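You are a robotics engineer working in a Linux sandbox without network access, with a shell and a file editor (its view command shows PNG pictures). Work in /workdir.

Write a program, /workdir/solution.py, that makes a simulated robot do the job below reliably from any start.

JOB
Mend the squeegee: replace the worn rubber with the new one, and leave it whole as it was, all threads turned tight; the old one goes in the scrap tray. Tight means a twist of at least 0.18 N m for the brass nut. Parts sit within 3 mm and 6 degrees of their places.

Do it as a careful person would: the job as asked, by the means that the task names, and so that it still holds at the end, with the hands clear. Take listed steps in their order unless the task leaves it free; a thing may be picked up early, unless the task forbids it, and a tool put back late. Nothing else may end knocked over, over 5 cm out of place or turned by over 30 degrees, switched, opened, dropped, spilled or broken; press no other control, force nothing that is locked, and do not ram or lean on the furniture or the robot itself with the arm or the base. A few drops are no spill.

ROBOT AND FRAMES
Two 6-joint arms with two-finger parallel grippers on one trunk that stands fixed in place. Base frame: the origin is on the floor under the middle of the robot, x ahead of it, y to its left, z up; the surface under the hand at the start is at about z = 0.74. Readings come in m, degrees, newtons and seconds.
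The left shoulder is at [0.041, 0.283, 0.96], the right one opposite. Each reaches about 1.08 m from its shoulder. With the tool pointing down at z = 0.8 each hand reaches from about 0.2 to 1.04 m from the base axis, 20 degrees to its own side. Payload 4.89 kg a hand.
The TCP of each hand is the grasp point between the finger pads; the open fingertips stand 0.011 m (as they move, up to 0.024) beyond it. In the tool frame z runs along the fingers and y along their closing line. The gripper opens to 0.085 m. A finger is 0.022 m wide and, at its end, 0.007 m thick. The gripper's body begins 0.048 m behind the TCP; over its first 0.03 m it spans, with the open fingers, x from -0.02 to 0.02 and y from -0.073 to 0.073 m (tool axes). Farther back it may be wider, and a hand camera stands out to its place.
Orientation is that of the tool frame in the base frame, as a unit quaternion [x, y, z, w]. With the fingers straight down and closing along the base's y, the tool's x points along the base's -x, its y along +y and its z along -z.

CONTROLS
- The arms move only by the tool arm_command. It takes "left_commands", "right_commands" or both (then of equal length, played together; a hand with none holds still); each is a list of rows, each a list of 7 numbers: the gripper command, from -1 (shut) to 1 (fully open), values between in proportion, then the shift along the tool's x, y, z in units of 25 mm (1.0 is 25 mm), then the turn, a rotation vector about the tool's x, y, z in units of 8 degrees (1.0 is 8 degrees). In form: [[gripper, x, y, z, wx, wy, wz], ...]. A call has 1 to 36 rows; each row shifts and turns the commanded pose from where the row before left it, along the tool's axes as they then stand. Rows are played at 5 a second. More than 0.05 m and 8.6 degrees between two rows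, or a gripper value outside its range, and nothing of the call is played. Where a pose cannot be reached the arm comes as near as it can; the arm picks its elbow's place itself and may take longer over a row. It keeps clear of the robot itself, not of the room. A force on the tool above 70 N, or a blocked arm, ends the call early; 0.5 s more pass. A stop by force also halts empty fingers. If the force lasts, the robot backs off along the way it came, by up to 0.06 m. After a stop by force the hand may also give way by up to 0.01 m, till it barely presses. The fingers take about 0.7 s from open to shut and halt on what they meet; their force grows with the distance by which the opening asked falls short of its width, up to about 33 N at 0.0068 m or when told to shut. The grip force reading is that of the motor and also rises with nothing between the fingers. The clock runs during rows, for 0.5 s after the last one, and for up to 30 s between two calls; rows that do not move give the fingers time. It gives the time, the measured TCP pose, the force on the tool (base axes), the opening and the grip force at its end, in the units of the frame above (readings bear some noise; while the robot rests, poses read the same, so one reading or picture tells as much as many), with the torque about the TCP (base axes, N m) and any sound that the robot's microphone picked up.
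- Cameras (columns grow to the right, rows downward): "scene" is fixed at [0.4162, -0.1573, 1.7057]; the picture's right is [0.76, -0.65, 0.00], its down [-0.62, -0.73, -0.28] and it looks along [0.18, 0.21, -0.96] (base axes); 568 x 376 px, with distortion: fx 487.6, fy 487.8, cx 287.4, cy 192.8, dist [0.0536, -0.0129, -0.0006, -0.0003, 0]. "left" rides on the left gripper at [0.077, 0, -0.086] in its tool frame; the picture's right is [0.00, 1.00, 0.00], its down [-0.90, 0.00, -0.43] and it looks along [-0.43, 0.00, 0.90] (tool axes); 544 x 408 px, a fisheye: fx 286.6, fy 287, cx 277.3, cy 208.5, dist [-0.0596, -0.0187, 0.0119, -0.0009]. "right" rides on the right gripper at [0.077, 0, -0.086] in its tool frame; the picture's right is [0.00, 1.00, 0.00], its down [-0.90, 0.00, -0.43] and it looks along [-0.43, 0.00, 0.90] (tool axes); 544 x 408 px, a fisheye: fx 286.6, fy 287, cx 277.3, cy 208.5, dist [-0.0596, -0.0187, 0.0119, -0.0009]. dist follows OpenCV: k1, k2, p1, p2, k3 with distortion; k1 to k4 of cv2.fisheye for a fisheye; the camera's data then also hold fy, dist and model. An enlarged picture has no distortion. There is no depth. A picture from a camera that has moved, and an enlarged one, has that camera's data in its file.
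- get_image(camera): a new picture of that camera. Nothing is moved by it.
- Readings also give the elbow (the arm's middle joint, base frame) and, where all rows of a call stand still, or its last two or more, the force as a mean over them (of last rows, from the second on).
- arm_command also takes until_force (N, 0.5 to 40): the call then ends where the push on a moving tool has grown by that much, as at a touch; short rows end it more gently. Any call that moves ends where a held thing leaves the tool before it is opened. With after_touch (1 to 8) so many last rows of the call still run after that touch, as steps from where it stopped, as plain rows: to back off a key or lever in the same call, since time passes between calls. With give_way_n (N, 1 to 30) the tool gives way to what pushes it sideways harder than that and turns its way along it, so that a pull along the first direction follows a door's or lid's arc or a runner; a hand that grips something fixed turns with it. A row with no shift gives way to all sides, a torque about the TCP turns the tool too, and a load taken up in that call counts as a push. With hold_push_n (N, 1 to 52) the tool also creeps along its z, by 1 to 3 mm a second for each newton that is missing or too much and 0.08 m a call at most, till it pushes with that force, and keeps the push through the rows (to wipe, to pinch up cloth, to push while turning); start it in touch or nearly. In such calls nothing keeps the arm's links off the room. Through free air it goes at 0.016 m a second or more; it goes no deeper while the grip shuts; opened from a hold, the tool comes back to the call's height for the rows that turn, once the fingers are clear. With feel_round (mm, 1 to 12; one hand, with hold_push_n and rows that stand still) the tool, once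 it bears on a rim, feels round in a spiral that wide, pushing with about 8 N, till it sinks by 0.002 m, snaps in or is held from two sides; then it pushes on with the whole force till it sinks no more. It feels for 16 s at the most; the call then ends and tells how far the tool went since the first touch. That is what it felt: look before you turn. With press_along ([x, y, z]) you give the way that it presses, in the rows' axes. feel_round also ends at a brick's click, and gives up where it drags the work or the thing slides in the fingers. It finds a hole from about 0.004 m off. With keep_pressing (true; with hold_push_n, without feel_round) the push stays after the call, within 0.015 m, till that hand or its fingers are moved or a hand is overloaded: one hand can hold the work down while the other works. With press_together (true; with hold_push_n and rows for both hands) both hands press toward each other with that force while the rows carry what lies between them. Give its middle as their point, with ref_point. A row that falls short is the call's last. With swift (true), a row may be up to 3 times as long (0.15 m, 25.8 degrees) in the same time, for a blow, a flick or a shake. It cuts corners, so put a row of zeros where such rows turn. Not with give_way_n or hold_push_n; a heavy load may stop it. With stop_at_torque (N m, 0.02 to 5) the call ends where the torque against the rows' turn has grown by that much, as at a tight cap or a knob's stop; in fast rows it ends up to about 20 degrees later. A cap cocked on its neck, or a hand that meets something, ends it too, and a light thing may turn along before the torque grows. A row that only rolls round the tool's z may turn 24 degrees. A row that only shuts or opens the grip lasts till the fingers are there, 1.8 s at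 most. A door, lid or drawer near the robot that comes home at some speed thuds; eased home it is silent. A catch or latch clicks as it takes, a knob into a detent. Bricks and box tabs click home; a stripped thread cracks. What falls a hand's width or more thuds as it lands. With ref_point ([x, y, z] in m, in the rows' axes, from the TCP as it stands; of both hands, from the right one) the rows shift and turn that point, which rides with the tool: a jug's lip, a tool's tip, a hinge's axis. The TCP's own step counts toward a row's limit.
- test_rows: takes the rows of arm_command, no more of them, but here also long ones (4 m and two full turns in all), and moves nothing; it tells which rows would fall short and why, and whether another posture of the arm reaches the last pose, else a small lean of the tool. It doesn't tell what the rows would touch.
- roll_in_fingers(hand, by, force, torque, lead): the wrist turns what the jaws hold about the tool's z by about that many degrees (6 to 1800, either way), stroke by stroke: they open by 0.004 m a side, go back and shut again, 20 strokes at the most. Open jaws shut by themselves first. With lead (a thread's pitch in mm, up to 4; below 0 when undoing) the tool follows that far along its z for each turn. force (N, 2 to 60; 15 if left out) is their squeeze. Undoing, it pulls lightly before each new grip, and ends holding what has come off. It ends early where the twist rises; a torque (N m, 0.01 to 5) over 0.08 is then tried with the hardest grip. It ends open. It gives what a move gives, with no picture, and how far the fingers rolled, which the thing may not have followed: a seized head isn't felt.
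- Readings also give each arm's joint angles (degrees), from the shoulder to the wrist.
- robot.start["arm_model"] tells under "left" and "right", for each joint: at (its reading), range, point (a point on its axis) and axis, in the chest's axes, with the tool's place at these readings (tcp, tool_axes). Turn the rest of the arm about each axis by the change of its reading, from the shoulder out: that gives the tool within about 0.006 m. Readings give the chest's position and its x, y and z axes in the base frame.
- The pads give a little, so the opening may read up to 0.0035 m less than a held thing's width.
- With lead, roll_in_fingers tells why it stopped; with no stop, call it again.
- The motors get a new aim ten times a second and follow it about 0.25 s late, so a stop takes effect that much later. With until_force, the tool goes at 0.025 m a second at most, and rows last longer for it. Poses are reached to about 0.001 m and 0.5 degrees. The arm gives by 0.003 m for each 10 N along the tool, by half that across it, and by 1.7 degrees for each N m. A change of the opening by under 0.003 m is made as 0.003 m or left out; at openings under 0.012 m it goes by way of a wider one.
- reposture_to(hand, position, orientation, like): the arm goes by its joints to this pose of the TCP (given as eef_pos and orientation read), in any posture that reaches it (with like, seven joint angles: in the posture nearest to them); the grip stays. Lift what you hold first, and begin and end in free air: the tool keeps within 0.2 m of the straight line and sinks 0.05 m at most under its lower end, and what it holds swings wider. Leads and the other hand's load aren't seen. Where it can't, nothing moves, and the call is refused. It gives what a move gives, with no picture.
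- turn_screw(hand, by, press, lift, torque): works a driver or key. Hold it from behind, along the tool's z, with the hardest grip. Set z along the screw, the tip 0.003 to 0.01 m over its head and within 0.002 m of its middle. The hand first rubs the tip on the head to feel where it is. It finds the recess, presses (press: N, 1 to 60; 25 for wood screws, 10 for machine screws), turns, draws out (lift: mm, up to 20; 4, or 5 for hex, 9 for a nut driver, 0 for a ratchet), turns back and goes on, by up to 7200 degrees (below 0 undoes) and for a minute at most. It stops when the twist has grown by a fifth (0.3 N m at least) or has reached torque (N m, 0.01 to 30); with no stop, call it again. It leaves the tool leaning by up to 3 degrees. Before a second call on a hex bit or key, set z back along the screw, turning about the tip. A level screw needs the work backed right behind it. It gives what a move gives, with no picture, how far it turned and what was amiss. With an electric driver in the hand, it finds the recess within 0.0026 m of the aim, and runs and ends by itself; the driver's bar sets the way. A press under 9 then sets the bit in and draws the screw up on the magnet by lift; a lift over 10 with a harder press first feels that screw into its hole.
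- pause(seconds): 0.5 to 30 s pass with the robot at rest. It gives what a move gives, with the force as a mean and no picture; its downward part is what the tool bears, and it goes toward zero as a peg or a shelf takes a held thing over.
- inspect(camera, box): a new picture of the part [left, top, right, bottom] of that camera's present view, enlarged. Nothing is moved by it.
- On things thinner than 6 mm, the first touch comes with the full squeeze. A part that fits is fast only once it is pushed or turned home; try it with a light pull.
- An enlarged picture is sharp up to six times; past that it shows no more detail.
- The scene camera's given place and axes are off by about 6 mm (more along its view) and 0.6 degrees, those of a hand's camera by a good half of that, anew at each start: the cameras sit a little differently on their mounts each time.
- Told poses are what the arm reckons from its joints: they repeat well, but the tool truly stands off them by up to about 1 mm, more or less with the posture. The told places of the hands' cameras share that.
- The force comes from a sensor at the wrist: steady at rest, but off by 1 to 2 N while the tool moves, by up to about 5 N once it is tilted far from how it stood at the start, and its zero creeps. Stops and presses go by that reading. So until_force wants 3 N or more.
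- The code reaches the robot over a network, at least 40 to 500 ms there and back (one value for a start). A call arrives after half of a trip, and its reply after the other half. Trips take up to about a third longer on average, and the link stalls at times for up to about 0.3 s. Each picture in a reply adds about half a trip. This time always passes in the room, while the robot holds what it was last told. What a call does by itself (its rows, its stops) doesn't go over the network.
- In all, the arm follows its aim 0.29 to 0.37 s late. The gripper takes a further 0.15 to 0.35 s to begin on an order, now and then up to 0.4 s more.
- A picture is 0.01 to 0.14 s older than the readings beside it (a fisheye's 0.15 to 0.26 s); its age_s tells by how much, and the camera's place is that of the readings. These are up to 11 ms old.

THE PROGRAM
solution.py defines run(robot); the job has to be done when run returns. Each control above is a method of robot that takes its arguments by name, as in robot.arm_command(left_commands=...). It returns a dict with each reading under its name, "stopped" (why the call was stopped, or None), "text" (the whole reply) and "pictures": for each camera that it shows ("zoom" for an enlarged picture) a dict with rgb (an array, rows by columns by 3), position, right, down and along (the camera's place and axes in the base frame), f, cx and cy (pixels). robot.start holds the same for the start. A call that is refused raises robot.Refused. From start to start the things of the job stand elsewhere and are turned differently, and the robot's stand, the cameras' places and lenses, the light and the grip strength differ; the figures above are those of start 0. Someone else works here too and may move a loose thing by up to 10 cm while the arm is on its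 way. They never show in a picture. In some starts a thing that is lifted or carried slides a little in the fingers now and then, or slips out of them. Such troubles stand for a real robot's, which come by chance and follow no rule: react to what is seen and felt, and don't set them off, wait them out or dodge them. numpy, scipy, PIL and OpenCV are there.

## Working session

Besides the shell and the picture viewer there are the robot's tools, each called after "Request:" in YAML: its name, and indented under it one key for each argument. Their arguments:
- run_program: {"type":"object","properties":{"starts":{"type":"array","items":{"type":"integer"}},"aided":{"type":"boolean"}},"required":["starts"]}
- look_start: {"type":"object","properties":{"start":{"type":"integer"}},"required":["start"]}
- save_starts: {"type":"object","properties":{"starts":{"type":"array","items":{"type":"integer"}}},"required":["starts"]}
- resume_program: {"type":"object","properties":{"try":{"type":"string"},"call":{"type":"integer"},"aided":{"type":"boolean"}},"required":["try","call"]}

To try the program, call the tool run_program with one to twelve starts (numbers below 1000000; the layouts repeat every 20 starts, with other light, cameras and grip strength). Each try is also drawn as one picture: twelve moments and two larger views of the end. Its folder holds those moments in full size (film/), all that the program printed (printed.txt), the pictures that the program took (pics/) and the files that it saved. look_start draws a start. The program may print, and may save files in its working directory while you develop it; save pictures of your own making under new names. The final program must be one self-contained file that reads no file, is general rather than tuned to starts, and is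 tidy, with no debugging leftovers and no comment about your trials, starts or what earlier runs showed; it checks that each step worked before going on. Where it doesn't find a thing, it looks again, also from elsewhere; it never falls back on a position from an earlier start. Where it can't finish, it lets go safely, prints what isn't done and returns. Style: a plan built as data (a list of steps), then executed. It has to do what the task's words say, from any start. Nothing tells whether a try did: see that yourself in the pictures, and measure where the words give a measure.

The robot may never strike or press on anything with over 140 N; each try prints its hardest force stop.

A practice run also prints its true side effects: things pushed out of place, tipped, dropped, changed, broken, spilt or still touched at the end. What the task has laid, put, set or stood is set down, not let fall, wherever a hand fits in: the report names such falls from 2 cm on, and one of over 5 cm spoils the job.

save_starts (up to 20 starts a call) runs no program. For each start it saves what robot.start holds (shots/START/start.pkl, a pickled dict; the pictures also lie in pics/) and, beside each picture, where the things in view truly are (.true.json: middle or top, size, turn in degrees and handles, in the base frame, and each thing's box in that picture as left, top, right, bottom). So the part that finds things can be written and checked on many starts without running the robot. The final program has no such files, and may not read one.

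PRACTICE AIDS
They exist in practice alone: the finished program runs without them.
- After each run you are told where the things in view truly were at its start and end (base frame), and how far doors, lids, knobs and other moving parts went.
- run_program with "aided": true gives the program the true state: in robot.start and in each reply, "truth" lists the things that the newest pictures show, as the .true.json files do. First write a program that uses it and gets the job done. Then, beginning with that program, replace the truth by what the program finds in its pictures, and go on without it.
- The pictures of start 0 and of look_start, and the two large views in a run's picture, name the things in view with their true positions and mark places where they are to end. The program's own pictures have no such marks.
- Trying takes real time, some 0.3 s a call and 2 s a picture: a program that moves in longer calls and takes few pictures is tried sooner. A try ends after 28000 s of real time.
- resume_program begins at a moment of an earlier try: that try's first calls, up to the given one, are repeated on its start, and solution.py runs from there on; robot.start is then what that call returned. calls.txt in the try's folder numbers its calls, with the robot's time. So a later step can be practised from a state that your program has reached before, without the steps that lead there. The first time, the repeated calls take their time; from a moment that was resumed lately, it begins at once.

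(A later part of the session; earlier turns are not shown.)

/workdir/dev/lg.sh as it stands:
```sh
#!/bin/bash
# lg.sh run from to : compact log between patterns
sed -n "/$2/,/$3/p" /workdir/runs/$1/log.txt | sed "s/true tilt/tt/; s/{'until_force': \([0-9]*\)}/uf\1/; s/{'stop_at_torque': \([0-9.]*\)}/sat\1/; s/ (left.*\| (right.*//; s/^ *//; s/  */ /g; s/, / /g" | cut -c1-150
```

```bash
cd /workdir; for s in 0 8 9; do echo "--- $s"; dev/lg.sh 013_start$s '== take nut 1' '== lift' | grep -B5 "not between"; done; dev/lg.sh 013_start1 '== lift the' '== let go' | head -30
```

```text
--- 0
.159 438s r n9 [ 0.6297 -0.1145 0.8149] y106.6 t0.1 w 0.013 f [0.5 0.1 0.2] tz -0.03 
.160 441s r n10 [ 0.6297 -0.1144 0.815 ] y-73.7 t0.4 w 0.0439 f [-0.2 -0.1 -0.2] tz 0.0 
.161 446s r n9 [ 0.6299 -0.1143 0.8153] y106.3 t0.2 w 0.013 f [0.2 0.0 -0.7] tz 0.02 
.162 449s r n10 [ 0.6304 -0.114 0.8174] y-73.7 t0.3 w 0.0439 f [0.4 -0.2 -0.4] tz 0.0 
.163 453s r n9 [ 0.6305 -0.114 0.8192] y106.0 t0.2 w 0.0036 f [-1.3 -0.4 4.4] tz -0.01 
!! FAILED Failed('the nut is not between the fingers')
--- 8
.147 343s l n9 [0.7293 0.0609 0.813 ] y71.4 t0.1 w 0.0128 f [-0.7 0.8 -0.2] tz -0.03 
.148 346s l n10 [0.7292 0.0608 0.813 ] y-108.2 t0.1 w 0.0441 f [-0.4 0.0 -0.3] tz 0.0 
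.149 350s l n9 [0.7292 0.0608 0.8135] y71.4 t0.1 w 0.0128 f [-0.5 0.1 -0.9] tz 0.0 
.150 353s l n10 [0.7289 0.0604 0.8151] y-108.6 t0.3 w 0.0441 f [-0.5 0.2 -0.7] tz 0.0 
.151 357s l n9 [0.7289 0.0609 0.8176] y71.4 t0.1 w 0.0036 f [-1.7 1.1 4.0] tz -0.02 
!! FAILED Failed('the nut is not between the fingers')
--- 9
.108 279s r n9 [ 0.6292 -0.0391 0.8131] y112.6 t0.1 w 0.0127 f [0.1 -0.8 0.4] tz -0.03 
.109 282s r n10 [ 0.6295 -0.039 0.813 ] y-67.3 t0.2 w 0.0439 f [-0.3 0.2 -0.6] tz 0.01 
.110 286s r n9 [ 0.6291 -0.039 0.8135] y112.4 t0.2 w 0.0127 f [-0.1 0.2 -0.5] tz 0.03 
.111 289s r n10 [ 0.6294 -0.0392 0.815 ] y-67.4 t0.1 w 0.0439 f [0.3 -0.1 -1.0] tz 0.02 
.112 293s r n9 [ 0.6294 -0.039 0.8182] y112.6 t0.1 w 0.0036 f [-1.1 -1.6 4.9] tz -0.03 
!! FAILED Failed('the nut is not between the fingers')
--
.172 439s r n9 [ 0.6297 -0.1135 0.8139] y105.9 t0.0 w 0.0127 f [-0.8 -0.2 -0.8] tz 0.01 
.173 442s r n10 [ 0.6297 -0.1134 0.815 ] y-74.2 t0.2 w 0.0439 f [0.5 -0.2 -0.7] tz 0.01 
.174 445s r n9 [ 0.6298 -0.1144 0.8153] y106.0 t0.2 w 0.0127 f [0.7 -0.8 -0.6] tz -0.03 
.175 449s r n10 [ 0.6299 -0.114 0.8158] y-74.2 t0.3 w 0.0439 f [0.5 -0.4 -0.8] tz -0.02 
.176 452s r n9 [ 0.6299 -0.1132 0.8187] y105.8 t0.2 w 0.0036 f [-1.5 -0.5 6.1] tz -0.02 
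!! FAILED Failed('the nut is not between the fingers')
== lift the clamp bar and the worn rubber off (call 177 449s)
.178 455s l n16 [0.6321 0.1365 0.808 ] y-90.4 t4.1 w 0.02 f [0.1 0.9 0.6] tz 0.0 
.179 457s l n6 [0.6324 0.1363 0.7915] y-90.4 t4.1 w 0.02 f [-0.2 0.4 0.6] tz 0.0 uf4 
.180 459s l n9 [0.6326 0.1363 0.7887] y-90.4 t4.1 w 0.02 f [0.2 0.5 0.6] tz 0.01 uf3 STOP7
.181 460s l n3 [0.6329 0.1362 0.7898] y-90.4 t4.1 w 0.02 f [0.2 1.0 0.4] tz 0.0 
.182 462s r n8 [ 0.6339 -0.1167 0.8072] y90.0 t4.1 w 0.02 f [-1.9 0.0 1.6] tz 0.0 
.183 464s r n6 [ 0.634 -0.1166 0.791 ] y90.0 t4.1 w 0.02 f [-1.1 0.5 0.9] tz 0.0 uf4 
.184 466s r n9 [ 0.6341 -0.1168 0.7883] y90.0 t4.1 w 0.02 f [-1.6 -0.5 1.5] tz 0.0 uf3 STOP7
.185 468s r n3 [ 0.6342 -0.1169 0.7892] y90.0 t4.1 w 0.02 f [-0.4 -0.1 0.3] tz 0.01 
.186 470s l n5 [0.6328 0.1332 0.7896] y-90.4 t4.1 w 0.02 f [0.1 0.4 -0.1] tz -0.02 
.186 470s r n5 [ 0.6338 -0.1144 0.789 ] y90.0 t4.1 w 0.02 f [-1.2 0.8 0.1] tz 0.01 
.187 471s l n4 [0.6323 0.1321 0.7898] y-90.4 t4.1 w 0.02 f [0.0 1.1 -0.2] tz -0.02 
.187 471s r n4 [ 0.6337 -0.1135 0.7892] y90.0 t4.1 w 0.02 f [-0.4 -1.7 0.6] tz 0.0 
.188 473s l n4 [0.6327 0.1318 0.7898] y-90.3 t4.0 w 0.02 f [-0.6 4.7 0.2] tz 0.02 
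.188 473s r n4 [ 0.634 -0.1131 0.7892] y90.0 t3.9 w 0.0204 f [-1.7 -3.6 0.8] tz 0.02 
.189 474s l n4 [0.633 0.1322 0.79 ] y-90.3 t3.8 w 0.02 f [-0.4 7.7 1.0] tz -0.04 
.189 474s r n4 [ 0.6339 -0.1127 0.7892] y90.0 t3.7 w 0.0204 f [-0.8 -6.7 1.4] tz 0.07 
.190 476s l n4 [0.633 0.1321 0.7901] y-90.3 t3.6 w 0.02 f [0.1 10.1 0.2] tz -0.01 
.190 476s r n4 [ 0.634 -0.1126 0.7893] y90.1 t3.6 w 0.02 f [-1.8 -9.5 1.0] tz 0.05 
.191 478s l n4 [0.6327 0.132 0.79 ] y-90.3 t3.5 w 0.02 f [0.6 12.3 0.0] tz -0.02 
.191 478s r n4 [ 0.6338 -0.1126 0.7892] y90.1 t3.6 w 0.0204 f [-0.2 -10.7 0.9] tz 0.11 
.192 481s l n15 [0.6333 0.1322 0.8255] y-90.3 t3.7 w 0.02 f [0.4 10.8 -1.2] tz -0.04 
.192 481s r n15 [ 0.6341 -0.1127 0.8244] y90.2 t3.6 w 0.0204 f [-1.6 -9.7 -0.5] tz 0.12 
.193 484s l n11 [0.7079 0.1318 0.8253] y-90.3 t3.5 w 0.02 f [0.5 11.0 -0.6] tz -0.07 
.193 484s r n11 [ 0.7089 -0.1126 0.8245] y90.2 t3.6 w 0.0204 f [-2.5 -10.9 -0.1] tz 0.12 
.194 489s l n29 [0.7091 0.1318 0.7864] y-90.3 t3.3 w 0.02 f [-0.1 0.0 -0.1] tz -0.01 uf4 STOP22
.194 489s r n29 [ 0.7097 -0.1127 0.7852] y90.2 t3.2 w 0.02 f [-0.9 -0.2 0.7] tz 0.01 uf4 STOP22
.195 492s l n7 [0.7088 0.1398 0.7866] y-90.3 t3.4 w 0.02 f [0.5 0.4 0.0] tz -0.02 
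.195 492s r n7 [ 0.7095 -0.1206 0.7849] y90.2 t3.4 w 0.02 f [-1.0 0.2 0.9] tz 0.0 
.196 494s l n7 [0.7086 0.1399 0.8667] y-90.3 t3.4 w 0.02 f [-0.1 0.8 -0.3] tz -0.03 
```

```bash
cd /workdir; cat dev/e3.py | head -120; for s in 0 8 9 14; do echo "--- $s"; dev/lg.sh 013_start$s '== lift the' '== ' | grep -A1 -B3 ' n15 ' | head -5; done
```

```text
def rel(a,t,name):
    xs=find(t,name)
    if not xs: log('   unseen',name); return
    x=min(xs,key=lambda x:np.linalg.norm(np.array(x['centre'])-a.p))
    log('   rel',name,(a.R.inv().apply(np.array(x['centre'])-a.p)*1000).round(1),'yaw',round((x['yaw']-a.yaw+90)%180-90,1),'tilt',x['tilt'],'at',x['centre'],'w',a.width,a.r['stopped'] or '')
def run(robot):
    A={k:Arm(robot,k) for k in('left','right')}
    c=np.array(find(things(robot.start),'clamp bar')[0]['centre']); c[2]=0
    def park(a): a.move([a.p[0],a.p[1],max(a.p[2],.9)]); a.move([.5,c[1]*.5+(.42 if a.side=='left' else -.42),1.0],down(0),step=.04)
    a=A['right']; park(A['left'])
    a.move(c+[0,0,.96],down(0),rest=2,step=.04); a.pic(f'right_survey')
    for i,(yaw,z,dx) in enumerate([(0,.85,.02),(90,.87,0),(0,.87,-.04),(-90,.85,0)]):
        a.move(c+[dx,0,z],down(yaw),rest=2); a.pic(f'right_cal{i}',c+[0,0,.789],.07)
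    n=c+[0,-.075,0]; z=.779+.0025+reach(.014)
    a.grip=G(.044); a.exact(n+[0,0,.84],down(-90)); a.pic(f'nut_on',n+[0,0,.789])
    a.exact(n+[0,0,z],down(-90))
    for i in range(13):
        rows=a.rows(n+[0,0,z+min(i,12)*.0005],down(-90))+a.still(1,0)+a.rollrows(180,.0005*(i<12),-1)
        a.cmd(rows+(a.still(1,.044)+a.rollrows(-180,0,G(.044)) if i<12 else []))
    a.by([0,0,.003],rest=3); a.show('pull')
    if a.f[2]>-1.5:
        a.move(n+[0,0,.83],down(90),rest=2); rel(a,a.pic('nut_held',a.p-[0,0,.017]),'nut')
        q=n+[-.108,0,0]
        for j in range(5):
            a.move((n if j%2 else q)+[0,0,.83],down(90-20*(j%2)),rest=2,step=.02); st=a.r['stopped']; rel(a,a.pic(f'nut_c{j}',a.p-[0,0,.017]),'nut')
            if st: break
        if not st:
            a.move(q+[0,0,.786],down(90)); a.move(q+[0,0,.770],down(90),step=.001,until_force=3); a.jaws(.03)
        a.move([*a.p[:2],.85],down(90),rest=2); rel(a,a.pic('nut_parked',[*a.p[:2],.762]),'nut')
    else: a.jaws(.044); a.by([0,0,.05])
    for rep in range(2):
        a.grip=G(.07); a.move(c+[0,-.2,.92],down(0),rest=2); t=a.pic(f'new_far{rep}'); x=find(t,'new rubber')[0]; log('new',x['centre'],x['yaw'],x['tilt'])
        for j in range(2):
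            q=np.array(x['centre']); yaw=(x['yaw']+90)%180-90
            a.move([*q[:2],.85],down(yaw),rest=2); t=a.pic(f'new_near{rep}{j}'); x=find(t,'new rubber')[0]; log('new',x['centre'],x['yaw'],x['tilt'])
            if np.linalg.norm(x['centre']-q)<.002: break
        if x['tilt']>3: break
        a.exact(q+[0,0,-.0015+reach(.052)],down(yaw)); a.show('down'); a.jaws(0); a.show('grip'); rel(a,a.pic(f'new_grip{rep}'),'new')
        if a.width<.04: a.jaws(.07); a.by([0,0,.05]); continue
        a.move([*q[:2],.825],down(yaw),rest=2); st=a.r['stopped']; rel(a,a.pic(f'new_up{rep}'),'new')
        for j in range(4):
            if st: break
            a.move([*q[:2],.825] if j%2 else c+[.01,0,.83],down(yaw if j%2 else -90),rest=2,step=.02); st=a.r['stopped']; rel(a,a.pic(f'new_c{rep}{j}'),'new')
        if not st:
            a.move(q+[0,0,.027],down(yaw)); a.by([0,0,-.015],step=.001,until_force=3); a.jaws(.07)
        a.move([*a.p[:2],.87],rest=2); a.grip=G(.07); rel(a,a.pic(f'new_end{rep}'),'new')
--- 0
.206 542s r n4 [ 0.6345 -0.1623 0.7893] y90.4 t3.2 w 0.0194 f [0.7 -8.0 0.3] tz -0.03 
.207 543s l n4 [0.6335 0.0818 0.7888] y-90.3 t3.8 w 0.0202 f [-1.1 11.8 0.3] tz -0.06 
.207 543s r n4 [ 0.635 -0.1622 0.7892] y90.4 t3.1 w 0.0194 f [0.2 -10.5 0.3] tz 0.0 
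.208 547s l n15 [0.6327 0.082 0.8231] y-90.4 t3.8 w 0.0202 f [-1.0 11.2 -1.4] tz -0.15 
.208 547s r n15 [ 0.6351 -0.1617 0.8246] y90.5 t3.1 w 0.0194 f [0.3 -10.8 -0.7] tz 0.05 
--- 8
.244 567s r n4 [ 0.7349 -0.0614 0.7889] y89.8 t3.2 w 0.0195 f [-1.6 -8.7 1.7] tz 0.02 
.245 569s l n4 [0.7346 0.1827 0.7889] y-90.2 t3.2 w 0.0199 f [-0.2 12.1 1.4] tz 0.01 
.245 569s r n4 [ 0.7349 -0.0613 0.7889] y89.8 t3.1 w 0.0195 f [-0.7 -10.5 1.7] tz 0.02 
.246 573s l n15 [0.7339 0.1826 0.823 ] y-90.1 t3.2 w 0.0199 f [0.6 10.6 -2.2] tz 0.0 
.246 573s r n15 [ 0.7352 -0.0616 0.8233] y89.8 t3.0 w 0.0195 f [-0.6 -12.0 -1.4] tz 0.01 
--- 9
.223 542s r n4 [ 0.6328 -0.1627 0.7888] y89.7 t3.6 w 0.0196 f [0.3 -6.6 0.4] tz 0.1 
.224 544s l n4 [0.6303 0.0819 0.7892] y-89.7 t3.6 w 0.0199 f [-0.4 11.2 2.8] tz -0.05 
.224 544s r n4 [ 0.6326 -0.1627 0.7889] y89.8 t3.4 w 0.0196 f [1.0 -9.3 0.3] tz 0.12 
.225 548s l n15 [0.6302 0.0814 0.8228] y-89.7 t3.5 w 0.0199 f [0.4 9.2 -1.7] tz -0.07 
.225 548s r n15 [ 0.6325 -0.163 0.8231] y89.7 t3.4 w 0.0196 f [0.4 -9.3 -2.1] tz 0.1 
--- 14
.216 500s r n4 [ 0.6337 -0.2125 0.7885] y90.2 t3.4 w 0.0195 f [0.9 -9.1 0.3] tz 0.1 
.217 502s l n4 [0.634 0.0315 0.7887] y-90.3 t3.1 w 0.02 f [0.7 10.9 0.7] tz -0.04 
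.217 502s r n4 [ 0.634 -0.2125 0.7885] y90.2 t3.3 w 0.02 f [-0.7 -10.7 0.6] tz 0.14 
.218 506s l n15 [0.6342 0.0311 0.8232] y-90.4 t3.0 w 0.02 f [0.0 12.0 -1.1] tz -0.15 
.218 506s r n15 [ 0.6339 -0.2125 0.8246] y90.1 t3.2 w 0.02 f [0.8 -12.0 -0.6] tz 0.09 
```

```bash
cd /workdir; grep -n -i -B3 -A28 "lean\|both" dev/e2.py | head -90; ls runs; ls runs/013_start1 | head -5; ls runs/013_start1/film
```

```text
10-        a.exact(tcp(Rm,c+[.004,s*.114,.773]),Rm); a.show('above')
11-        a.by([0,0,-.015],step=.001,until_force=3); a.show('wall'); log(a.p+Rm.apply([-.011,0,reach(.02)]))
12-        a.by([0,0,.0008],rest=2); a.show('up')
13:    both_by(L,R,[0,-.004,0],[0,.004,0],step=.002,rest=3); L.show('in'); R.show('in')
14-    for i in range(6):
15:        both_by(L,R,[0,-.001,0],[0,.001,0],step=.002,rest=3); L.show('in'); R.show('in')
16-        if L.f[1]-R.f[1]>20: break
17:    both_by(L,R,[0,0,.036],[0,0,.036],step=.003,rest=3); L.show('lift'); R.show('lift'); truth(robot,names=('bar','worn','handle'))
18-    R.pic('liftedR')
19:    both_by(L,R,[.07,0,0],[.07,0,0],step=.01,rest=2); L.show('fw'); R.show('fw')
20:    both_by(L,R,[0,0,-.036],[0,0,-.036],step=.008,rest=2); L.show('dn'); R.show('dn')
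21:    both_by(L,R,[0,0,-.012],[0,0,-.012],step=.001,until_force=3); L.show('set'); R.show('set'); truth(robot,names=('bar','worn','handle'))
22:    both_by(L,R,[0,.008,0],[0,-.008,0],step=.002); L.show('out'); R.show('out')
23:    both_by(L,R,[0,.0,.08],[0,0,.08],step=.02); truth(robot,names=('bar','worn','handle'))
24-    L.move([.5,.4,1.0],down(0))
25-
26-    N=('bar','rubber','handle')
27-    def press(p,yaw):
28-        R.grip=-1; R.move([p[0],p[1],.825],down(yaw)); R.move([p[0],p[1],.808],down(yaw)); R.by([0,0,-.02],step=.0015,until_force=6); R.show('press'); R.move([p[0],p[1],.825],down(yaw))
29-    R.grip=G(.075); R.move(c+[0,-.215,.86],down(0),rest=2); t=R.pic('new_before',c+[0,-.215,.769],.08)
30-    q=np.array(find(t,'new rubber')[0]['centre']); q[2]=0
31-    R.exact(q+[0,0,.763+reach(.052)],down(0)); R.jaws(0); R.show('grip'); R.pic('new_grip')
32-    R.move(q+[0,0,.825],down(0),rest=3); R.show('up'); R.pic('new_held',R.p+[.06,0,-.015],.05)
33-    R.exact(c+[.0105,0,.818],down(-90)); R.show('over'); R.pic('new_over'); truth(robot,names=N)
34-    R.by([0,0,-.03],step=.0015,until_force=5); R.show('on'); truth(robot,names=N)
35-    R.jaws(.062); R.show('open'); truth(robot,names=N)
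36-    R.move(c+[.01,0,.85],down(-90),rest=2); R.pic('new_on',c+[0,0,.769],.08)
37-    press(c+[0,-.0375,0],-90); press(c+[0,.0375,0],-90); 
38-    R.grip=G(.05); R.move(c+[.07,0,.85],down(-90),rest=2); t=R.pic('bar_before',c+[.07,0,.771],.08)
39-    q=np.array(find(t,'bar')[0]['centre']); q[2]=0
40-    R.exact(q+[0,0,.765+reach(.03)],down(-90)); R.jaws(0); R.show('grip'); R.pic('bar_grip')
41-    R.move(q+[0,0,.825],down(-90),rest=3); R.show('up'); R.pic('bar_held')
42-    R.exact(c+[.0015,0.0005,.822],down(-90)); R.show('over'); R.pic('bar_over'); truth(robot,names=N)
43-    R.by([0,0,-.03],step=.0015,until_force=5); R.show('on'); truth(robot,names=N)
44-    R.jaws(.042); R.show('open'); truth(robot,names=N)
45-    R.move(c+[0,0,.85],down(-90),rest=2); R.pic('bar_on',c+[0,0,.779],.08)
46-    press(c+[0,-.0375,0],-90); press(c+[0,.0375,0],-90)
47-    R.grip=G(.075); R.move(c+[.08,0,.85],down(-90),rest=2); t=R.pic('worn_before',c+[.08,0,.761],.08)
48-    q=np.array(find(t,'worn')[0]['centre']); q[2]=0
49-    R.exact(q+[0,0,.7545+reach(.052)],down(-90)); R.jaws(0); R.show('grip')
50-    R.move(q+[0,0,.835],down(-90),rest=3); R.show('up'); R.pic('worn_held')
51-    q=np.array(find(robot.start['truth'] if False else t,'tray')[0]['centre']) if find(t,'tray') else c+[.002,.24,0]; q[2]=0
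002_start0
003_start0
004_start0
005_start0
006_start0
007_start0
007_start14
007_start2
008_start14
009_start14
010_start1
010_start10
010_start11
010_start12
010_start14
010_start3
010_start4
010_start5
010_start6
010_start7
010_start8
010_start9
011_start0
011_start1
011_start2
012_start0
013_start0
013_start1
013_start14
013_start2
013_start8
013_start9
calls.txt
film
film.png
log.txt
pics
00_0s.png
01_25s.png
02_65s.png
03_100s.png
04_132s.png
05_188s.png
06_237s.png
07_333s.png
08_416s.png
09_516s.png
10_718s.png
11_784s.png
```

```bash
cd /workdir; dev/lg.sh 013_start14 '== put the clamp' 'END' | grep -B7 "passed its" | head -12; dev/lg.sh 013_start14 '== take nut 3' '== lift' | grep -B8 -A22 "slipped"; echo; dev/lg.sh 013_start8 '== take nut 1' '== take nut 2' | grep -B8 -A22 "slipped"
```

```text
.162 407s r n9 [ 0.63 -0.1657 0.8145] y101.8 t0.3 w 0.0127 f [-0.2 0.1 0.1] tz -0.03 
.163 410s r n10 [ 0.6299 -0.1657 0.8145] y-78.4 t0.3 w 0.0439 f [0.4 -0.2 0.3] tz -0.02 
.164 414s r n9 [ 0.63 -0.1655 0.8149] y102.0 t0.3 w 0.0127 f [0.2 0.2 -0.1] tz 0.0 
.165 415s r n3 [ 0.6299 -0.1655 0.8179] y101.9 t0.3 w 0.0127 f [0.3 0.0 -0.1] tz 0.0 
.166 416s r n1 [ 0.6299 -0.1655 0.8179] y101.9 t0.3 w 0.0127 f [0.1 0.3 0.0] tz 0.0 
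.167 417s r n3 [ 0.6296 -0.1657 0.8302] y101.9 t0.3 w 0.0127 f [0.6 0.2 -0.4] tz 0.0 uf12 
.168 420s r n9 [ 0.5222 -0.1654 0.834 ] y90.5 t0.3 w 0.0127 f [0.7 0.0 -0.3] tz 0.01 
.169 424s r n17 [ 0.5224 -0.1655 0.7889] y90.5 t0.3 w 0.0036 f [0.3 0.1 0.8] tz 0.01 uf4 STOP17
!! FAILED Failed('the part slipped out of the fingers')
== let go and look again (call 169 424s)
.170 425s r n1 [ 0.5224 -0.1655 0.7889] y90.5 t0.3 w 0.0161 f [0.6 0.1 0.9] tz 0.01 
.171 427s r n4 [ 0.5225 -0.1656 0.8243] y90.5 t0.3 w 0.0161 f [0.1 -0.3 -0.1] tz 0.0 
.172 431s r n15 [ 0.6091 -0.0906 0.9182] y0.0 t0.4 w 0.0853 f [0.1 -0.3 0.1] tz -0.01 
search handle v[22] [ 0.6289 -0.0903 0.7784] y-89.6 t0.0 col 0.74 edg 0.45 ERR [-0.1 0.6 -0.6] yaw 0.4 tt 0
.174 435s r n14 [ 0.6088 -0.0905 0.8683] y90.0 t0.2 w 0.0853 f [0.1 0.1 0.1] tz 0.01 
search handle v[22 23] [ 0.6288 -0.0908 0.7784] y-89.5 t0.0 col 0.74 edg 0.47 ERR [-0.2 0. -0.6] yaw 0.5 tt 0
== take nut 3 off (call 175 435s)
.176 439s r n3 [ 0.629 -0.1054 0.853 ] y90.0 t0.2 w 0.0439 f [0.4 0.2 0.1] tz 0.0 
.179 441s r n5 [ 0.6291 -0.1755 0.8529] y90.0 t0.2 w 0.0439 f [0.1 0.5 -0.2] tz -0.01 
search brass nut v[24 25] [ 0.6094 -0.1615 0.7894] y39.1 t0.0 col -0.33 edg 0.25 ERR [87.4 3.5 37.4] yaw -50.9 tt 0
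best handle v[24 25] [ 0.6295 -0.0909 0.7784] y-89.7 t0.0 col 0.15 edg 1.00 ERR [ 0.5 -0.1 -0.6] yaw 0.3 tt 0
.182 447s r n6 [ 0.5223 -0.1061 0.8529] y90.5 t0.3 w 0.0439 f [0.6 0.2 0.2] tz 0.0 
.185 449s r n5 [ 0.5225 -0.1758 0.8528] y90.5 t0.1 w 0.0439 f [0.5 0.3 0.2] tz -0.02 
search brass nut v[26 27] [ 0.5226 -0.1654 0.7513] y90.6 t0.0 col 0.98 edg 0.98 ERR [ 0.6 -0.4 -0.7] yaw 0.6 tt 0
.188 452s r n5 [ 0.5226 -0.165 0.8062] y90.5 t0.3 w 0.0299 f [0.4 -0.1 0.5] tz 0.01 
.189 455s r n10 [ 0.5223 -0.1651 0.7782] y90.5 t0.3 w 0.0299 f [0.5 0.0 0.3] tz 0.01 uf4 
.190 457s r n1 [ 0.5221 -0.1653 0.778 ] y90.5 t0.3 w 0.014 f [0.7 -0.1 0.3] tz 0.02 
.191 459s r n9 [ 0.5222 -0.1652 0.822 ] y90.5 t0.3 w 0.014 f [0.5 -0.3 -0.7] tz 0.0 uf12 
.192 461s r n4 [ 0.5212 -0.1655 0.8218] y90.0 t0.3 w 0.014 f [0.6 -0.1 -0.4] tz 0.01 
.193 464s r n13 [ 0.5215 -0.1664 0.7823] y90.0 t0.1 w 0.014 f [0.0 -0.3 0.3] tz 0.0 uf4 
.194 466s r n13 [ 0.5216 -0.1664 0.7781] y90.0 t0.3 w 0.014 f [0.2 0.2 0.7] tz -0.01 uf3 STOP8

.70 185s l n10 [0.73 0.135 0.8144] y-102.5 t0.4 w 0.0441 f [-0.6 0.1 -0.7] tz 0.01 
.71 188s l n9 [0.73 0.1355 0.8148] y77.7 t0.3 w 0.0128 f [-0.1 0.1 -0.3] tz -0.03 
.72 192s l n10 [0.7296 0.1355 0.8148] y-102.6 t0.1 w 0.0441 f [0.4 -0.5 -0.4] tz 0.02 
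.73 195s l n9 [0.7297 0.1355 0.8152] y77.4 t0.2 w 0.0128 f [-0.3 0.0 -0.8] tz 0.01 
.74 196s l n3 [0.7298 0.1353 0.8178] y77.4 t0.2 w 0.0128 f [-0.3 0.2 -0.9] tz 0.0 
.75 197s l n1 [0.7298 0.1353 0.8177] y77.4 t0.2 w 0.0128 f [0.1 0.1 -0.5] tz 0.0 
.76 199s l n3 [0.7295 0.1355 0.8298] y77.4 t0.2 w 0.0128 f [-0.5 0.2 -1.1] tz -0.01 uf12 
.77 201s l n9 [0.6222 0.1351 0.8327] y90.5 t0.3 w 0.0036 f [0.2 0.3 -0.8] tz 0.0 
!! FAILED Failed('the part slipped out of the fingers')
== let go and look again (call 77 201s)
.78 203s l n1 [0.6222 0.1351 0.8327] y90.5 t0.3 w 0.016 f [0.2 0.3 -0.8] tz 0.0 
.79 204s l n4 [0.6223 0.1349 0.8682] y90.5 t0.3 w 0.016 f [0.0 0.2 -1.2] tz 0.0 
.80 208s l n14 [0.7105 0.0608 0.9209] y0.7 t0.5 w 0.0853 f [-0.4 0.2 -0.7] tz 0.01 
search handle v[15] [0.729 0.0453 0.778 ] y-90.0 t0.0 col 0.65 edg 0.33 ERR [ -1. -15.7 -1. ] yaw -0.0 tt 0
.82 213s l n14 [0.7105 0.0462 0.8706] y-90.0 t0.2 w 0.0853 f [0.5 0.0 -0.5] tz -0.01 
search handle v[15 16] [0.7287 0.0602 0.778 ] y-89.7 t0.0 col 0.72 edg 0.47 ERR [-1.3 -0.9 -1. ] yaw 0.3 tt 0
== take nut 1 off (call 83 213s)
.84 217s l n4 [0.7307 0.0756 0.8558] y-89.7 t0.1 w 0.0447 f [-0.5 -0.6 -0.7] tz 0.03 
.87 220s l n5 [0.7304 0.1459 0.8561] y-89.6 t0.1 w 0.0447 f [-0.1 -0.2 -0.7] tz 0.01 
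search brass nut v[17 18] [0.7387 0.1275 0.7835] y134.8 t0.0 col -0.33 edg 0.30 ERR [ 8.7 66.5 4.5] yaw 44.8 tt 0
best handle v[17 18] [0.7296 0.0604 0.7779] y-90.1 t0.0 col 0.15 edg 1.00 ERR [-0.4 -0.5 -1.1] yaw -0.1 tt 0
.90 225s l n6 [0.6247 0.0775 0.8556] y-89.7 t0.2 w 0.0447 f [0.6 0.3 -0.6] tz 0.02 
.93 228s l n4 [0.6243 0.148 0.8555] y-89.6 t0.2 w 0.0447 f [-0.2 -0.1 -0.6] tz 0.01 
search brass nut v[19 20] [0.6217 0.1406 0.7927] y89.5 t0.0 col 0.43 edg 0.30 ERR [-0.3 5.6 40.7] yaw -1.5 tt 0
.96 231s l n5 [0.5742 0.1373 0.9303] y-90.1 t0.2 w 0.0848 f [-0.3 0.6 -1.2] tz 0.0 
search brass nut v[21] [0.6232 0.1341 0.7458] y91.4 t0.0 col 0.69 edg 0.74 ERR [ 1.2 -0.9 -6.2] yaw 0.4 tt 0
refine brass nut v[21] [0.6232 0.1341 0.7457] y91.5 t0.0 col 0.69 edg 0.74 ERR [ 1.2 -0.9 -6.3] yaw 0.5 tt 0
.98 234s l n6 [0.6244 0.1345 0.855 ] y-63.4 t0.2 w 0.0848 f [-0.5 0.3 -0.3] tz 0.0 
search brass nut v[21 22] [0.623 0.1339 0.7475] y91.7 t0.0 col 0.76 edg 0.61 ERR [ 1. -1.1 -4.5] yaw 0.7 tt 0
refine brass nut v[21 22] [0.6229 0.1341 0.7481] y91.7 t0.0 col 0.76 edg 0.61 ERR [ 0.9 -0.9 -3.9] yaw 0.7 tt 0
.100 238s l n6 [0.626 0.075 0.8555] y-88.2 t0.4 w 0.0447 f [-0.4 0.9 -0.9] tz 0.0 
```

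```bash
cd /workdir; dev/lg.sh 013_start9 '== put nut 2' 'END' | grep -v " n10 .*w 0.04[34].*tz [-0-9.]* $" | cut -c1-130 | awk 'NR<=58 || /FAILED|==|search|best|refine|uf[34]/' | head -130
```

```text
== put nut 2 on and turn it tight (call 329 750s)
.330 754s l n10 [0.4992 0.4009 0.9998] y0.2 t0.2 w 0.0852 f [0.2 -0.4 -0.2] tz 0.01 
.331 758s r n17 [0.6301 0.0211 0.8524] y89.7 t0.2 w 0.0444 f [-0.2 -1.0 -0.1] tz 0.01 
.334 760s r n4 [ 0.6297 -0.0497 0.8525] y89.7 t0.2 w 0.0444 f [-0.3 0.1 -0.3] tz -0.02 
search brass nut v[58 59] [ 0.6095 -0.0347 0.7829] y35.5 t0.0 col -0.40 edg 0.39 ERR [87.5 4.3 30.9] yaw -54.5 tt 0
best handle v[58 59] [ 0.6299 -0.0397 0.778 ] y-90.3 t0.0 col 0.15 edg 0.93 ERR [-0.1 0.4 -1. ] yaw -0.3 tt 0
.337 764s r n6 [0.5229 0.0209 0.8528] y89.7 t0.2 w 0.0444 f [0.7 -0.1 0.1] tz -0.01 
.340 766s r n5 [ 0.5225 -0.0491 0.8525] y89.7 t0.2 w 0.0444 f [0.0 0.5 -0.7] tz 0.02 
search brass nut v[60 61] [ 0.5226 -0.0391 0.7518] y89.8 t0.0 col 0.98 edg 0.98 ERR [ 0.6 -0.1 -0.2] yaw -0.2 tt 0
.343 769s r n5 [ 0.5228 -0.0389 0.8068] y89.7 t0.2 w 0.0304 f [-0.4 -0.1 -1.1] tz 0.01 
.344 772s r n10 [ 0.5223 -0.0392 0.7785] y89.7 t0.2 w 0.0304 f [0.6 -0.5 0.2] tz 0.01 uf4 
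.345 774s r n1 [ 0.5223 -0.0392 0.7785] y89.7 t0.2 w 0.0139 f [0.7 -0.3 0.3] tz 0.02 
.346 776s r n9 [ 0.522 -0.0393 0.8222] y89.7 t0.2 w 0.0139 f [0.0 -0.2 -0.8] tz -0.01 uf12 
.347 779s r n9 [ 0.63 -0.0393 0.8222] y117.3 t0.4 w 0.0139 f [0.5 -0.1 -0.4] tz 0.03 
refine brass nut v[62 62] [ 0.6304 -0.0391 0.7947] y118.0 t1.2 col 0.55 edg 0.92 ERR [ 0.3 0. -1.3] yaw 0.0 tt 0
.350 780s r n3 [ 0.63 -0.0392 0.8221] y116.9 t0.4 w 0.0139 f [-0.8 0.7 -1.2] tz -0.01 
.351 781s r n2 [ 0.6302 -0.0393 0.817 ] y116.9 t0.4 w 0.0139 f [0.2 -0.5 -0.9] tz -0.02 uf4 
.352 784s r n13 [ 0.6297 -0.0394 0.8115] y116.9 t0.4 w 0.0139 f [0.0 0.8 -0.5] tz 0.01 uf3 STOP8
.353 785s r n3 [ 0.6297 -0.0394 0.8115] y116.9 t0.5 w 0.0139 f [-0.5 0.4 1.8] tz 0.01 
.354 788s r n10 [ 0.6297 -0.0395 0.8109] y-67.7 t0.3 w 0.0139 f [0.1 -0.6 2.5] tz 0.03 sat0.1 
.356 795s r n9 [ 0.6299 -0.0401 0.8095] y-67.7 t0.1 w 0.0139 f [2.0 -3.0 1.7] tz 0.07 sat0.1 
.358 802s r n9 [ 0.6298 -0.0396 0.808 ] y-67.4 t0.2 w 0.0139 f [0.4 -0.1 -0.6] tz 0.03 sat0.1 
.360 810s r n9 [ 0.6299 -0.0398 0.8074] y-67.7 t0.2 w 0.0139 f [0.0 -0.5 1.2] tz 0.02 sat0.1 
.362 817s r n9 [ 0.6299 -0.0395 0.8064] y-67.6 t0.1 w 0.0139 f [0.0 0.8 -1.2] tz 0.0 sat0.1 
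.364 824s r n9 [ 0.6302 -0.0399 0.8054] y-67.2 t0.1 w 0.0139 f [0.0 0.3 -0.9] tz 0.02 sat0.1 
.366 831s r n9 [ 0.6301 -0.0394 0.8052] y-67.4 t0.3 w 0.0139 f [-0.3 0.1 2.3] tz 0.04 sat0.1 
.368 838s r n9 [ 0.6299 -0.0398 0.804 ] y-67.3 t0.2 w 0.0139 f [0.4 -0.6 -1.2] tz 0.03 sat0.1 
.370 844s r n9 [ 0.6299 -0.0392 0.8037] y-67.8 t0.1 w 0.0139 f [-0.5 -0.2 1.7] tz 0.03 sat0.1 
.372 852s r n9 [ 0.6298 -0.0393 0.8034] y-67.4 t0.2 w 0.0139 f [-1.1 1.9 -1.0] tz 0.11 sat0.1 
.374 858s r n9 [ 0.6299 -0.0394 0.8036] y-36.4 t0.0 w 0.0139 f [0.8 0.0 -0.2] tz -0.02 sat0.1 STOP9
.375 860s r n3 [ 0.6299 -0.0393 0.8036] y-40.6 t0.0 w 0.0139 f [1.0 0.4 -0.5] tz 0.04 
.376 861s r n3 [ 0.6299 -0.0393 0.8036] y-45.6 t0.0 w 0.0139 f [0.0 0.0 -0.8] tz 0.06 
.377 862s r n3 [ 0.6299 -0.0393 0.8036] y-50.7 t0.0 w 0.0139 f [0.4 -0.4 -0.5] tz 0.07 
.378 864s r n3 [ 0.6299 -0.0393 0.8036] y-55.8 t0.0 w 0.0139 f [-0.4 0.2 -0.6] tz 0.05 
.379 865s r n3 [ 0.63 -0.0393 0.8036] y-60.8 t0.0 w 0.0139 f [0.4 -0.1 -1.5] tz 0.05 
.380 866s r n3 [ 0.63 -0.0393 0.8036] y-65.7 t0.0 w 0.0139 f [0.2 0.0 -0.8] tz 0.06 
.381 868s r n3 [ 0.63 -0.0393 0.8036] y-70.9 t0.0 w 0.0139 f [0.7 -0.8 -1.0] tz 0.07 
.382 869s r n3 [ 0.63 -0.0393 0.8036] y-75.6 t0.0 w 0.0139 f [-0.2 -0.4 -0.6] tz 0.07 
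.384 876s r n9 [ 0.63 -0.0397 0.8049] y-67.0 t0.1 w 0.0137 f [0.5 -1.0 -0.7] tz 0.06 sat0.1 
.386 881s r n9 [ 0.6297 -0.0392 0.8052] y96.2 t0.2 w 0.0132 f [-1.6 -0.1 -1.3] tz -0.12 sat0.1 STOP4
.387 882s r n3 [ 0.6297 -0.0394 0.8052] y94.8 t0.2 w 0.0127 f [1.0 -0.2 0.1] tz 0.19 
.388 884s r n3 [ 0.6297 -0.0394 0.8052] y89.9 t0.2 w 0.0127 f [0.9 -1.9 0.7] tz 0.18 
.389 885s r n3 [ 0.6296 -0.0394 0.8052] y85.1 t0.2 w 0.0127 f [1.4 0.9 -0.6] tz 0.16 
.390 886s r n3 [ 0.6295 -0.0394 0.8052] y80.0 t0.2 w 0.0127 f [0.0 0.3 -1.8] tz 0.28 
.391 888s r n3 [ 0.6293 -0.0394 0.8052] y75.1 t0.2 w 0.0127 f [-0.6 -0.4 -0.4] tz 0.25 
.392 889s r n3 [ 0.6294 -0.0394 0.8052] y70.0 t0.1 w 0.0132 f [-3.2 -0.2 -0.4] tz 0.32 
.393 890s r n3 [ 0.6294 -0.0393 0.8052] y65.3 t0.1 w 0.0132 f [-3.1 -0.9 -0.4] tz 0.34 
.394 892s r n1 [ 0.6301 -0.039 0.8052] y64.6 t0.1 w 0.0444 f [0.4 -0.6 -0.9] tz 0.01 
.395 893s r n4 [ 0.6298 -0.0392 0.8407] y64.6 t0.1 w 0.0444 f [0.1 -0.5 -1.5] tz 0.01 
.396 896s r n7 [0.6266 0.0199 0.8532] y92.8 t0.2 w 0.0444 f [0.6 -0.2 0.3] tz -0.03 
.399 897s r n4 [ 0.6307 -0.0496 0.8532] y92.8 t0.2 w 0.0444 f [0.1 -1.0 0.0] tz 0.0 
search brass nut v[63 64] [ 0.6292 -0.0394 0.7783] y-92.1 t0.0 col 0.99 edg 0.92 ERR [ 0.2 0.6 -0.7] yaw -1.1 tt 0
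== put nut 1 on and turn it tight (call 401 897s)
.402 901s r n7 [0.6224 0.0948 0.8527] y92.8 t0.2 w 0.0444 f [0.0 -0.7 -0.3] tz 0.01 
.405 902s r n4 [0.6311 0.0251 0.8533] y89.9 t0.2 w 0.0444 f [0.0 0.0 -1.1] tz 0.0 
search brass nut v[65 66] [0.6176 0.0331 0.7801] y-14.6 t0.0 col -0.37 edg 0.35 ERR [-11.4 73.1 1.1] yaw 76.4 tt 0
best handle v[65 66] [ 0.6297 -0.0391 0.778 ] y-90.3 t0.0 col 0.19 edg 0.98 ERR [ 0.7 0. -1. ] yaw -0.3 tt 0
.408 906s r n6 [0.5447 0.0932 0.8536] y68.5 t0.3 w 0.0444 f [1.3 -0.2 -1.2] tz 0.0 
search brass nut v[67 68] [0.5218 0.0372 0.7515] y67.8 t0.0 col 0.97 edg 0.97 ERR [-0.2 0.2 -0.5] yaw -0.2 tt 0
.415 914s r n10 [0.5227 0.0371 0.7792] y68.0 t0.3 w 0.0304 f [0.2 0.3 -0.6] tz 0.03 uf4 
refine brass nut v[69 69] [0.6311 0.0339 0.7961] y118.1 t2.1 col 0.60 edg 0.92 ERR [ 0. -0.8 0.1] yaw 0.1 tt 0
.424 926s r n2 [0.628 0.036 0.8169] y117.9 t0.1 w 0.0139 f [1.0 -0.3 -1.3] tz 0.02 uf4 
.425 928s r n13 [0.628 0.0363 0.8154] y117.9 t0.1 w 0.0139 f [0.5 -1.2 -1.3] tz 0.0 uf3 STOP5
!! FAILED Failed('the nut does not go onto the stud')
== let go and look again (call 425 928s)
.428 936s r n15 [0.5223 0.0384 0.7838] y67.7 t0.3 w 0.0139 f [0.4 -0.4 -0.4] tz 0.01 uf4 
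.429 939s r n13 [0.5221 0.0385 0.7788] y67.7 t0.3 w 0.0139 f [0.8 -1.3 -0.2] tz 0.02 uf3 STOP9
search handle v[70] [ 0.6291 -0.0401 0.7781] y-90.6 t0.0 col 0.76 edg 0.46 ERR [ 0.1 -0.8 -0.9] yaw -0.6 tt 0
search handle v[70 71] [ 0.6294 -0.0391 0.7781] y-90.3 t0.0 col 0.76 edg 0.44 ERR [ 0.4 0. -0.9] yaw -0.3 tt 0
== put nut 1 on and turn it tight (call 435 949s)
search brass nut v[72 73] [0.6155 0.0412 0.7829] y-91.0 t0.0 col -0.40 edg 0.57 ERR [-13.5 81.2 3.9] yaw 0.0 tt 0
best handle v[72 73] [ 0.6294 -0.0397 0.7782] y-90.7 t0.0 col 0.15 edg 0.95 ERR [ 0.4 -0.5 -0.8] yaw -0.7 tt 0
search brass nut v[74 75] [0.5226 0.0381 0.7512] y73.8 t0.0 col 0.98 edg 0.93 ERR [ 0.6 0.1 -0.8] yaw -1.2 tt 0
.449 967s r n10 [0.5232 0.038 0.7786] y73.6 t0.1 w 0.0304 f [0.1 -0.2 0.4] tz 0.01 uf4 
refine brass nut v[76 76] [0.6299 0.0347 0.7934] y117.4 t1.3 col 0.57 edg 0.94 ERR [-0.2 1. -1.6] yaw -0.6 tt 1
.460 983s r n3 [0.6296 0.0356 0.8158] y116.7 t0.2 w 0.0139 f [0.9 -1.0 -0.6] tz 0.02 uf4 
.461 985s r n13 [0.6293 0.0358 0.8104] y116.7 t0.1 w 0.0139 f [0.2 -0.1 0.2] tz 0.01 uf3 STOP8
search brass nut v[77 78] [0.6298 0.0354 0.7781] y-91.1 t0.0 col 0.99 edg 1.00 ERR [-0.2 0.4 -0.9] yaw -0.1 tt 0
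== put nut 3 on and turn it tight (call 502 1086s)
search brass nut v[79 80] [ 0.6077 -0.1183 0.7841] y112.7 t0.0 col -0.31 edg 0.43 ERR [-21.3 -78.3 5.1] yaw 23.7 tt 0
best handle v[79 80] [ 0.63 -0.0398 0.7782] y-90.9 t0.0 col 0.15 edg 0.93 ERR [ 1. 0.6 -0.8] yaw 0.1 tt 0
search brass nut v[81 82] [ 0.5211 -0.1125 0.7517] y90.1 t0.0 col 0.98 edg 0.97 ERR [ 0.1 0.5 -0.3] yaw -0.9 tt 0
.516 1103s r n10 [ 0.5234 -0.1137 0.7789] y91.0 t0.1 w 0.03 f [0.6 -0.2 -0.7] tz 0.03 uf4 
refine brass nut v[83 83] [ 0.6239 -0.1137 0.7967] y117.6 t6.2 col -0.02 edg 0.61 ERR [-3.5 -1.6 1.6] yaw -0.4 tt 0
search brass nut v[83 83] [ 0.6258 -0.1087 0.788 ] y-63.1 t1.7 col 0.67 edg 0.84 ERR [-2.5 4.4 -7. ] yaw -1.1 tt 0
!! FAILED Failed('the nut has slid in the fingers')
== let go and look again (call 521 1109s)
.524 1118s r n15 [ 0.5243 -0.1213 0.7912] y92.7 t1.6 w 0.0139 f [0.7 0.2 -0.1] tz 0.03 uf4 
.525 1122s r n13 [ 0.5245 -0.1212 0.7797] y92.7 t1.6 w 0.0139 f [-0.2 0.0 -1.4] tz 0.0 uf3 
search handle v[84] [ 0.6291 -0.0399 0.7781] y-90.4 t0.0 col 0.71 edg 0.38 ERR [ 0.1 0.3 -0.9] yaw 0.6 tt 0
search handle v[84 85] [ 0.6295 -0.0392 0.7781] y-90.3 t0.0 col 0.76 edg 0.47 ERR [ 0.5 0.9 -0.9] yaw 0.7 tt 0
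== put nut 3 on and turn it tight (call 531 1133s)
search brass nut v[86 87] [ 0.6098 -0.1153 0.7926] y-2.5 t0.0 col -0.20 edg 0.32 ERR [-19.2 -75.3 13.6] yaw 88.5 tt 0
best handle v[86 87] [ 0.6293 -0.0398 0.7781] y-90.7 t0.0 col 0.15 edg 0.98 ERR [ 0.3 0.5 -0.9] yaw 0.3 tt 0
search brass nut v[88 89] [ 0.5244 -0.1188 0.751 ] y-88.7 t0.0 col 0.98 edg 0.95 ERR [ 0.4 0.2 -1. ] yaw -0.7 tt 0
.545 1150s r n10 [ 0.5272 -0.1206 0.7815] y91.9 t0.1 w 0.03 f [0.9 -0.9 -0.8] tz 0.02 uf4 STOP10
!! FAILED Failed('the nut is boxed in')
== let go and look again (call 545 1150s)
search handle v[90] [ 0.6294 -0.0397 0.7781] y-90.5 t0.0 col 0.71 edg 0.49 ERR [ 0.4 0.5 -0.9] yaw 0.5 tt 0
search handle v[90 91] [ 0.6295 -0.0391 0.7781] y-90.4 t0.0 col 0.74 edg 0.48 ERR [ 0.5 1.1 -0.9] yaw 0.6 tt 0
== put nut 3 on and turn it tight (call 550 1160s)
search brass nut v[92 93] [ 0.608 -0.111 0.7884] y-142.5 t0.0 col -0.33 edg 0.34 ERR [-21. -71. 9.4] yaw -51.5 tt 0
best handle v[92 93] [ 0.6295 -0.0404 0.7782] y-90.6 t0.0 col 0.15 edg 0.97 ERR [ 0.5 -0.1 -0.8] yaw 0.4 tt 0
search brass nut v[94 95] [ 0.5242 -0.1187 0.7512] y-88.6 t0.0 col 0.99 edg 0.98 ERR [ 0.2 0.3 -0.8] yaw -0.6 tt 0
.564 1176s r n10 [ 0.5244 -0.119 0.7794] y91.6 t0.4 w 0.03 f [0.6 -0.6 0.8] tz 0.01 uf4 STOP10
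refine brass nut v[96 96] [ 0.6286 -0.1153 0.7932] y-62.7 t0.4 col 0.62 edg 0.86 ERR [-0.4 -0.2 -0.8] yaw -0.7 tt 0
.572 1187s r n2 [ 0.6285 -0.1153 0.8177] y117.5 t0.1 w 0.0139 f [-0.1 -0.6 -1.0] tz 0.0 uf4 
.573 1190s r n13 [ 0.6284 -0.1151 0.8126] y117.5 t0.1 w 0.0139 f [0.4 -0.7 0.0] tz 0.02 uf3 STOP8
search brass nut v[97 98] [ 0.6286 -0.1153 0.7781] y-96.1 t0.0 col 1.00 edg 0.96 ERR [-0.4 -0.3 -0.9] yaw -1.1 tt 0
== withdraw (call 629 1310s)
```

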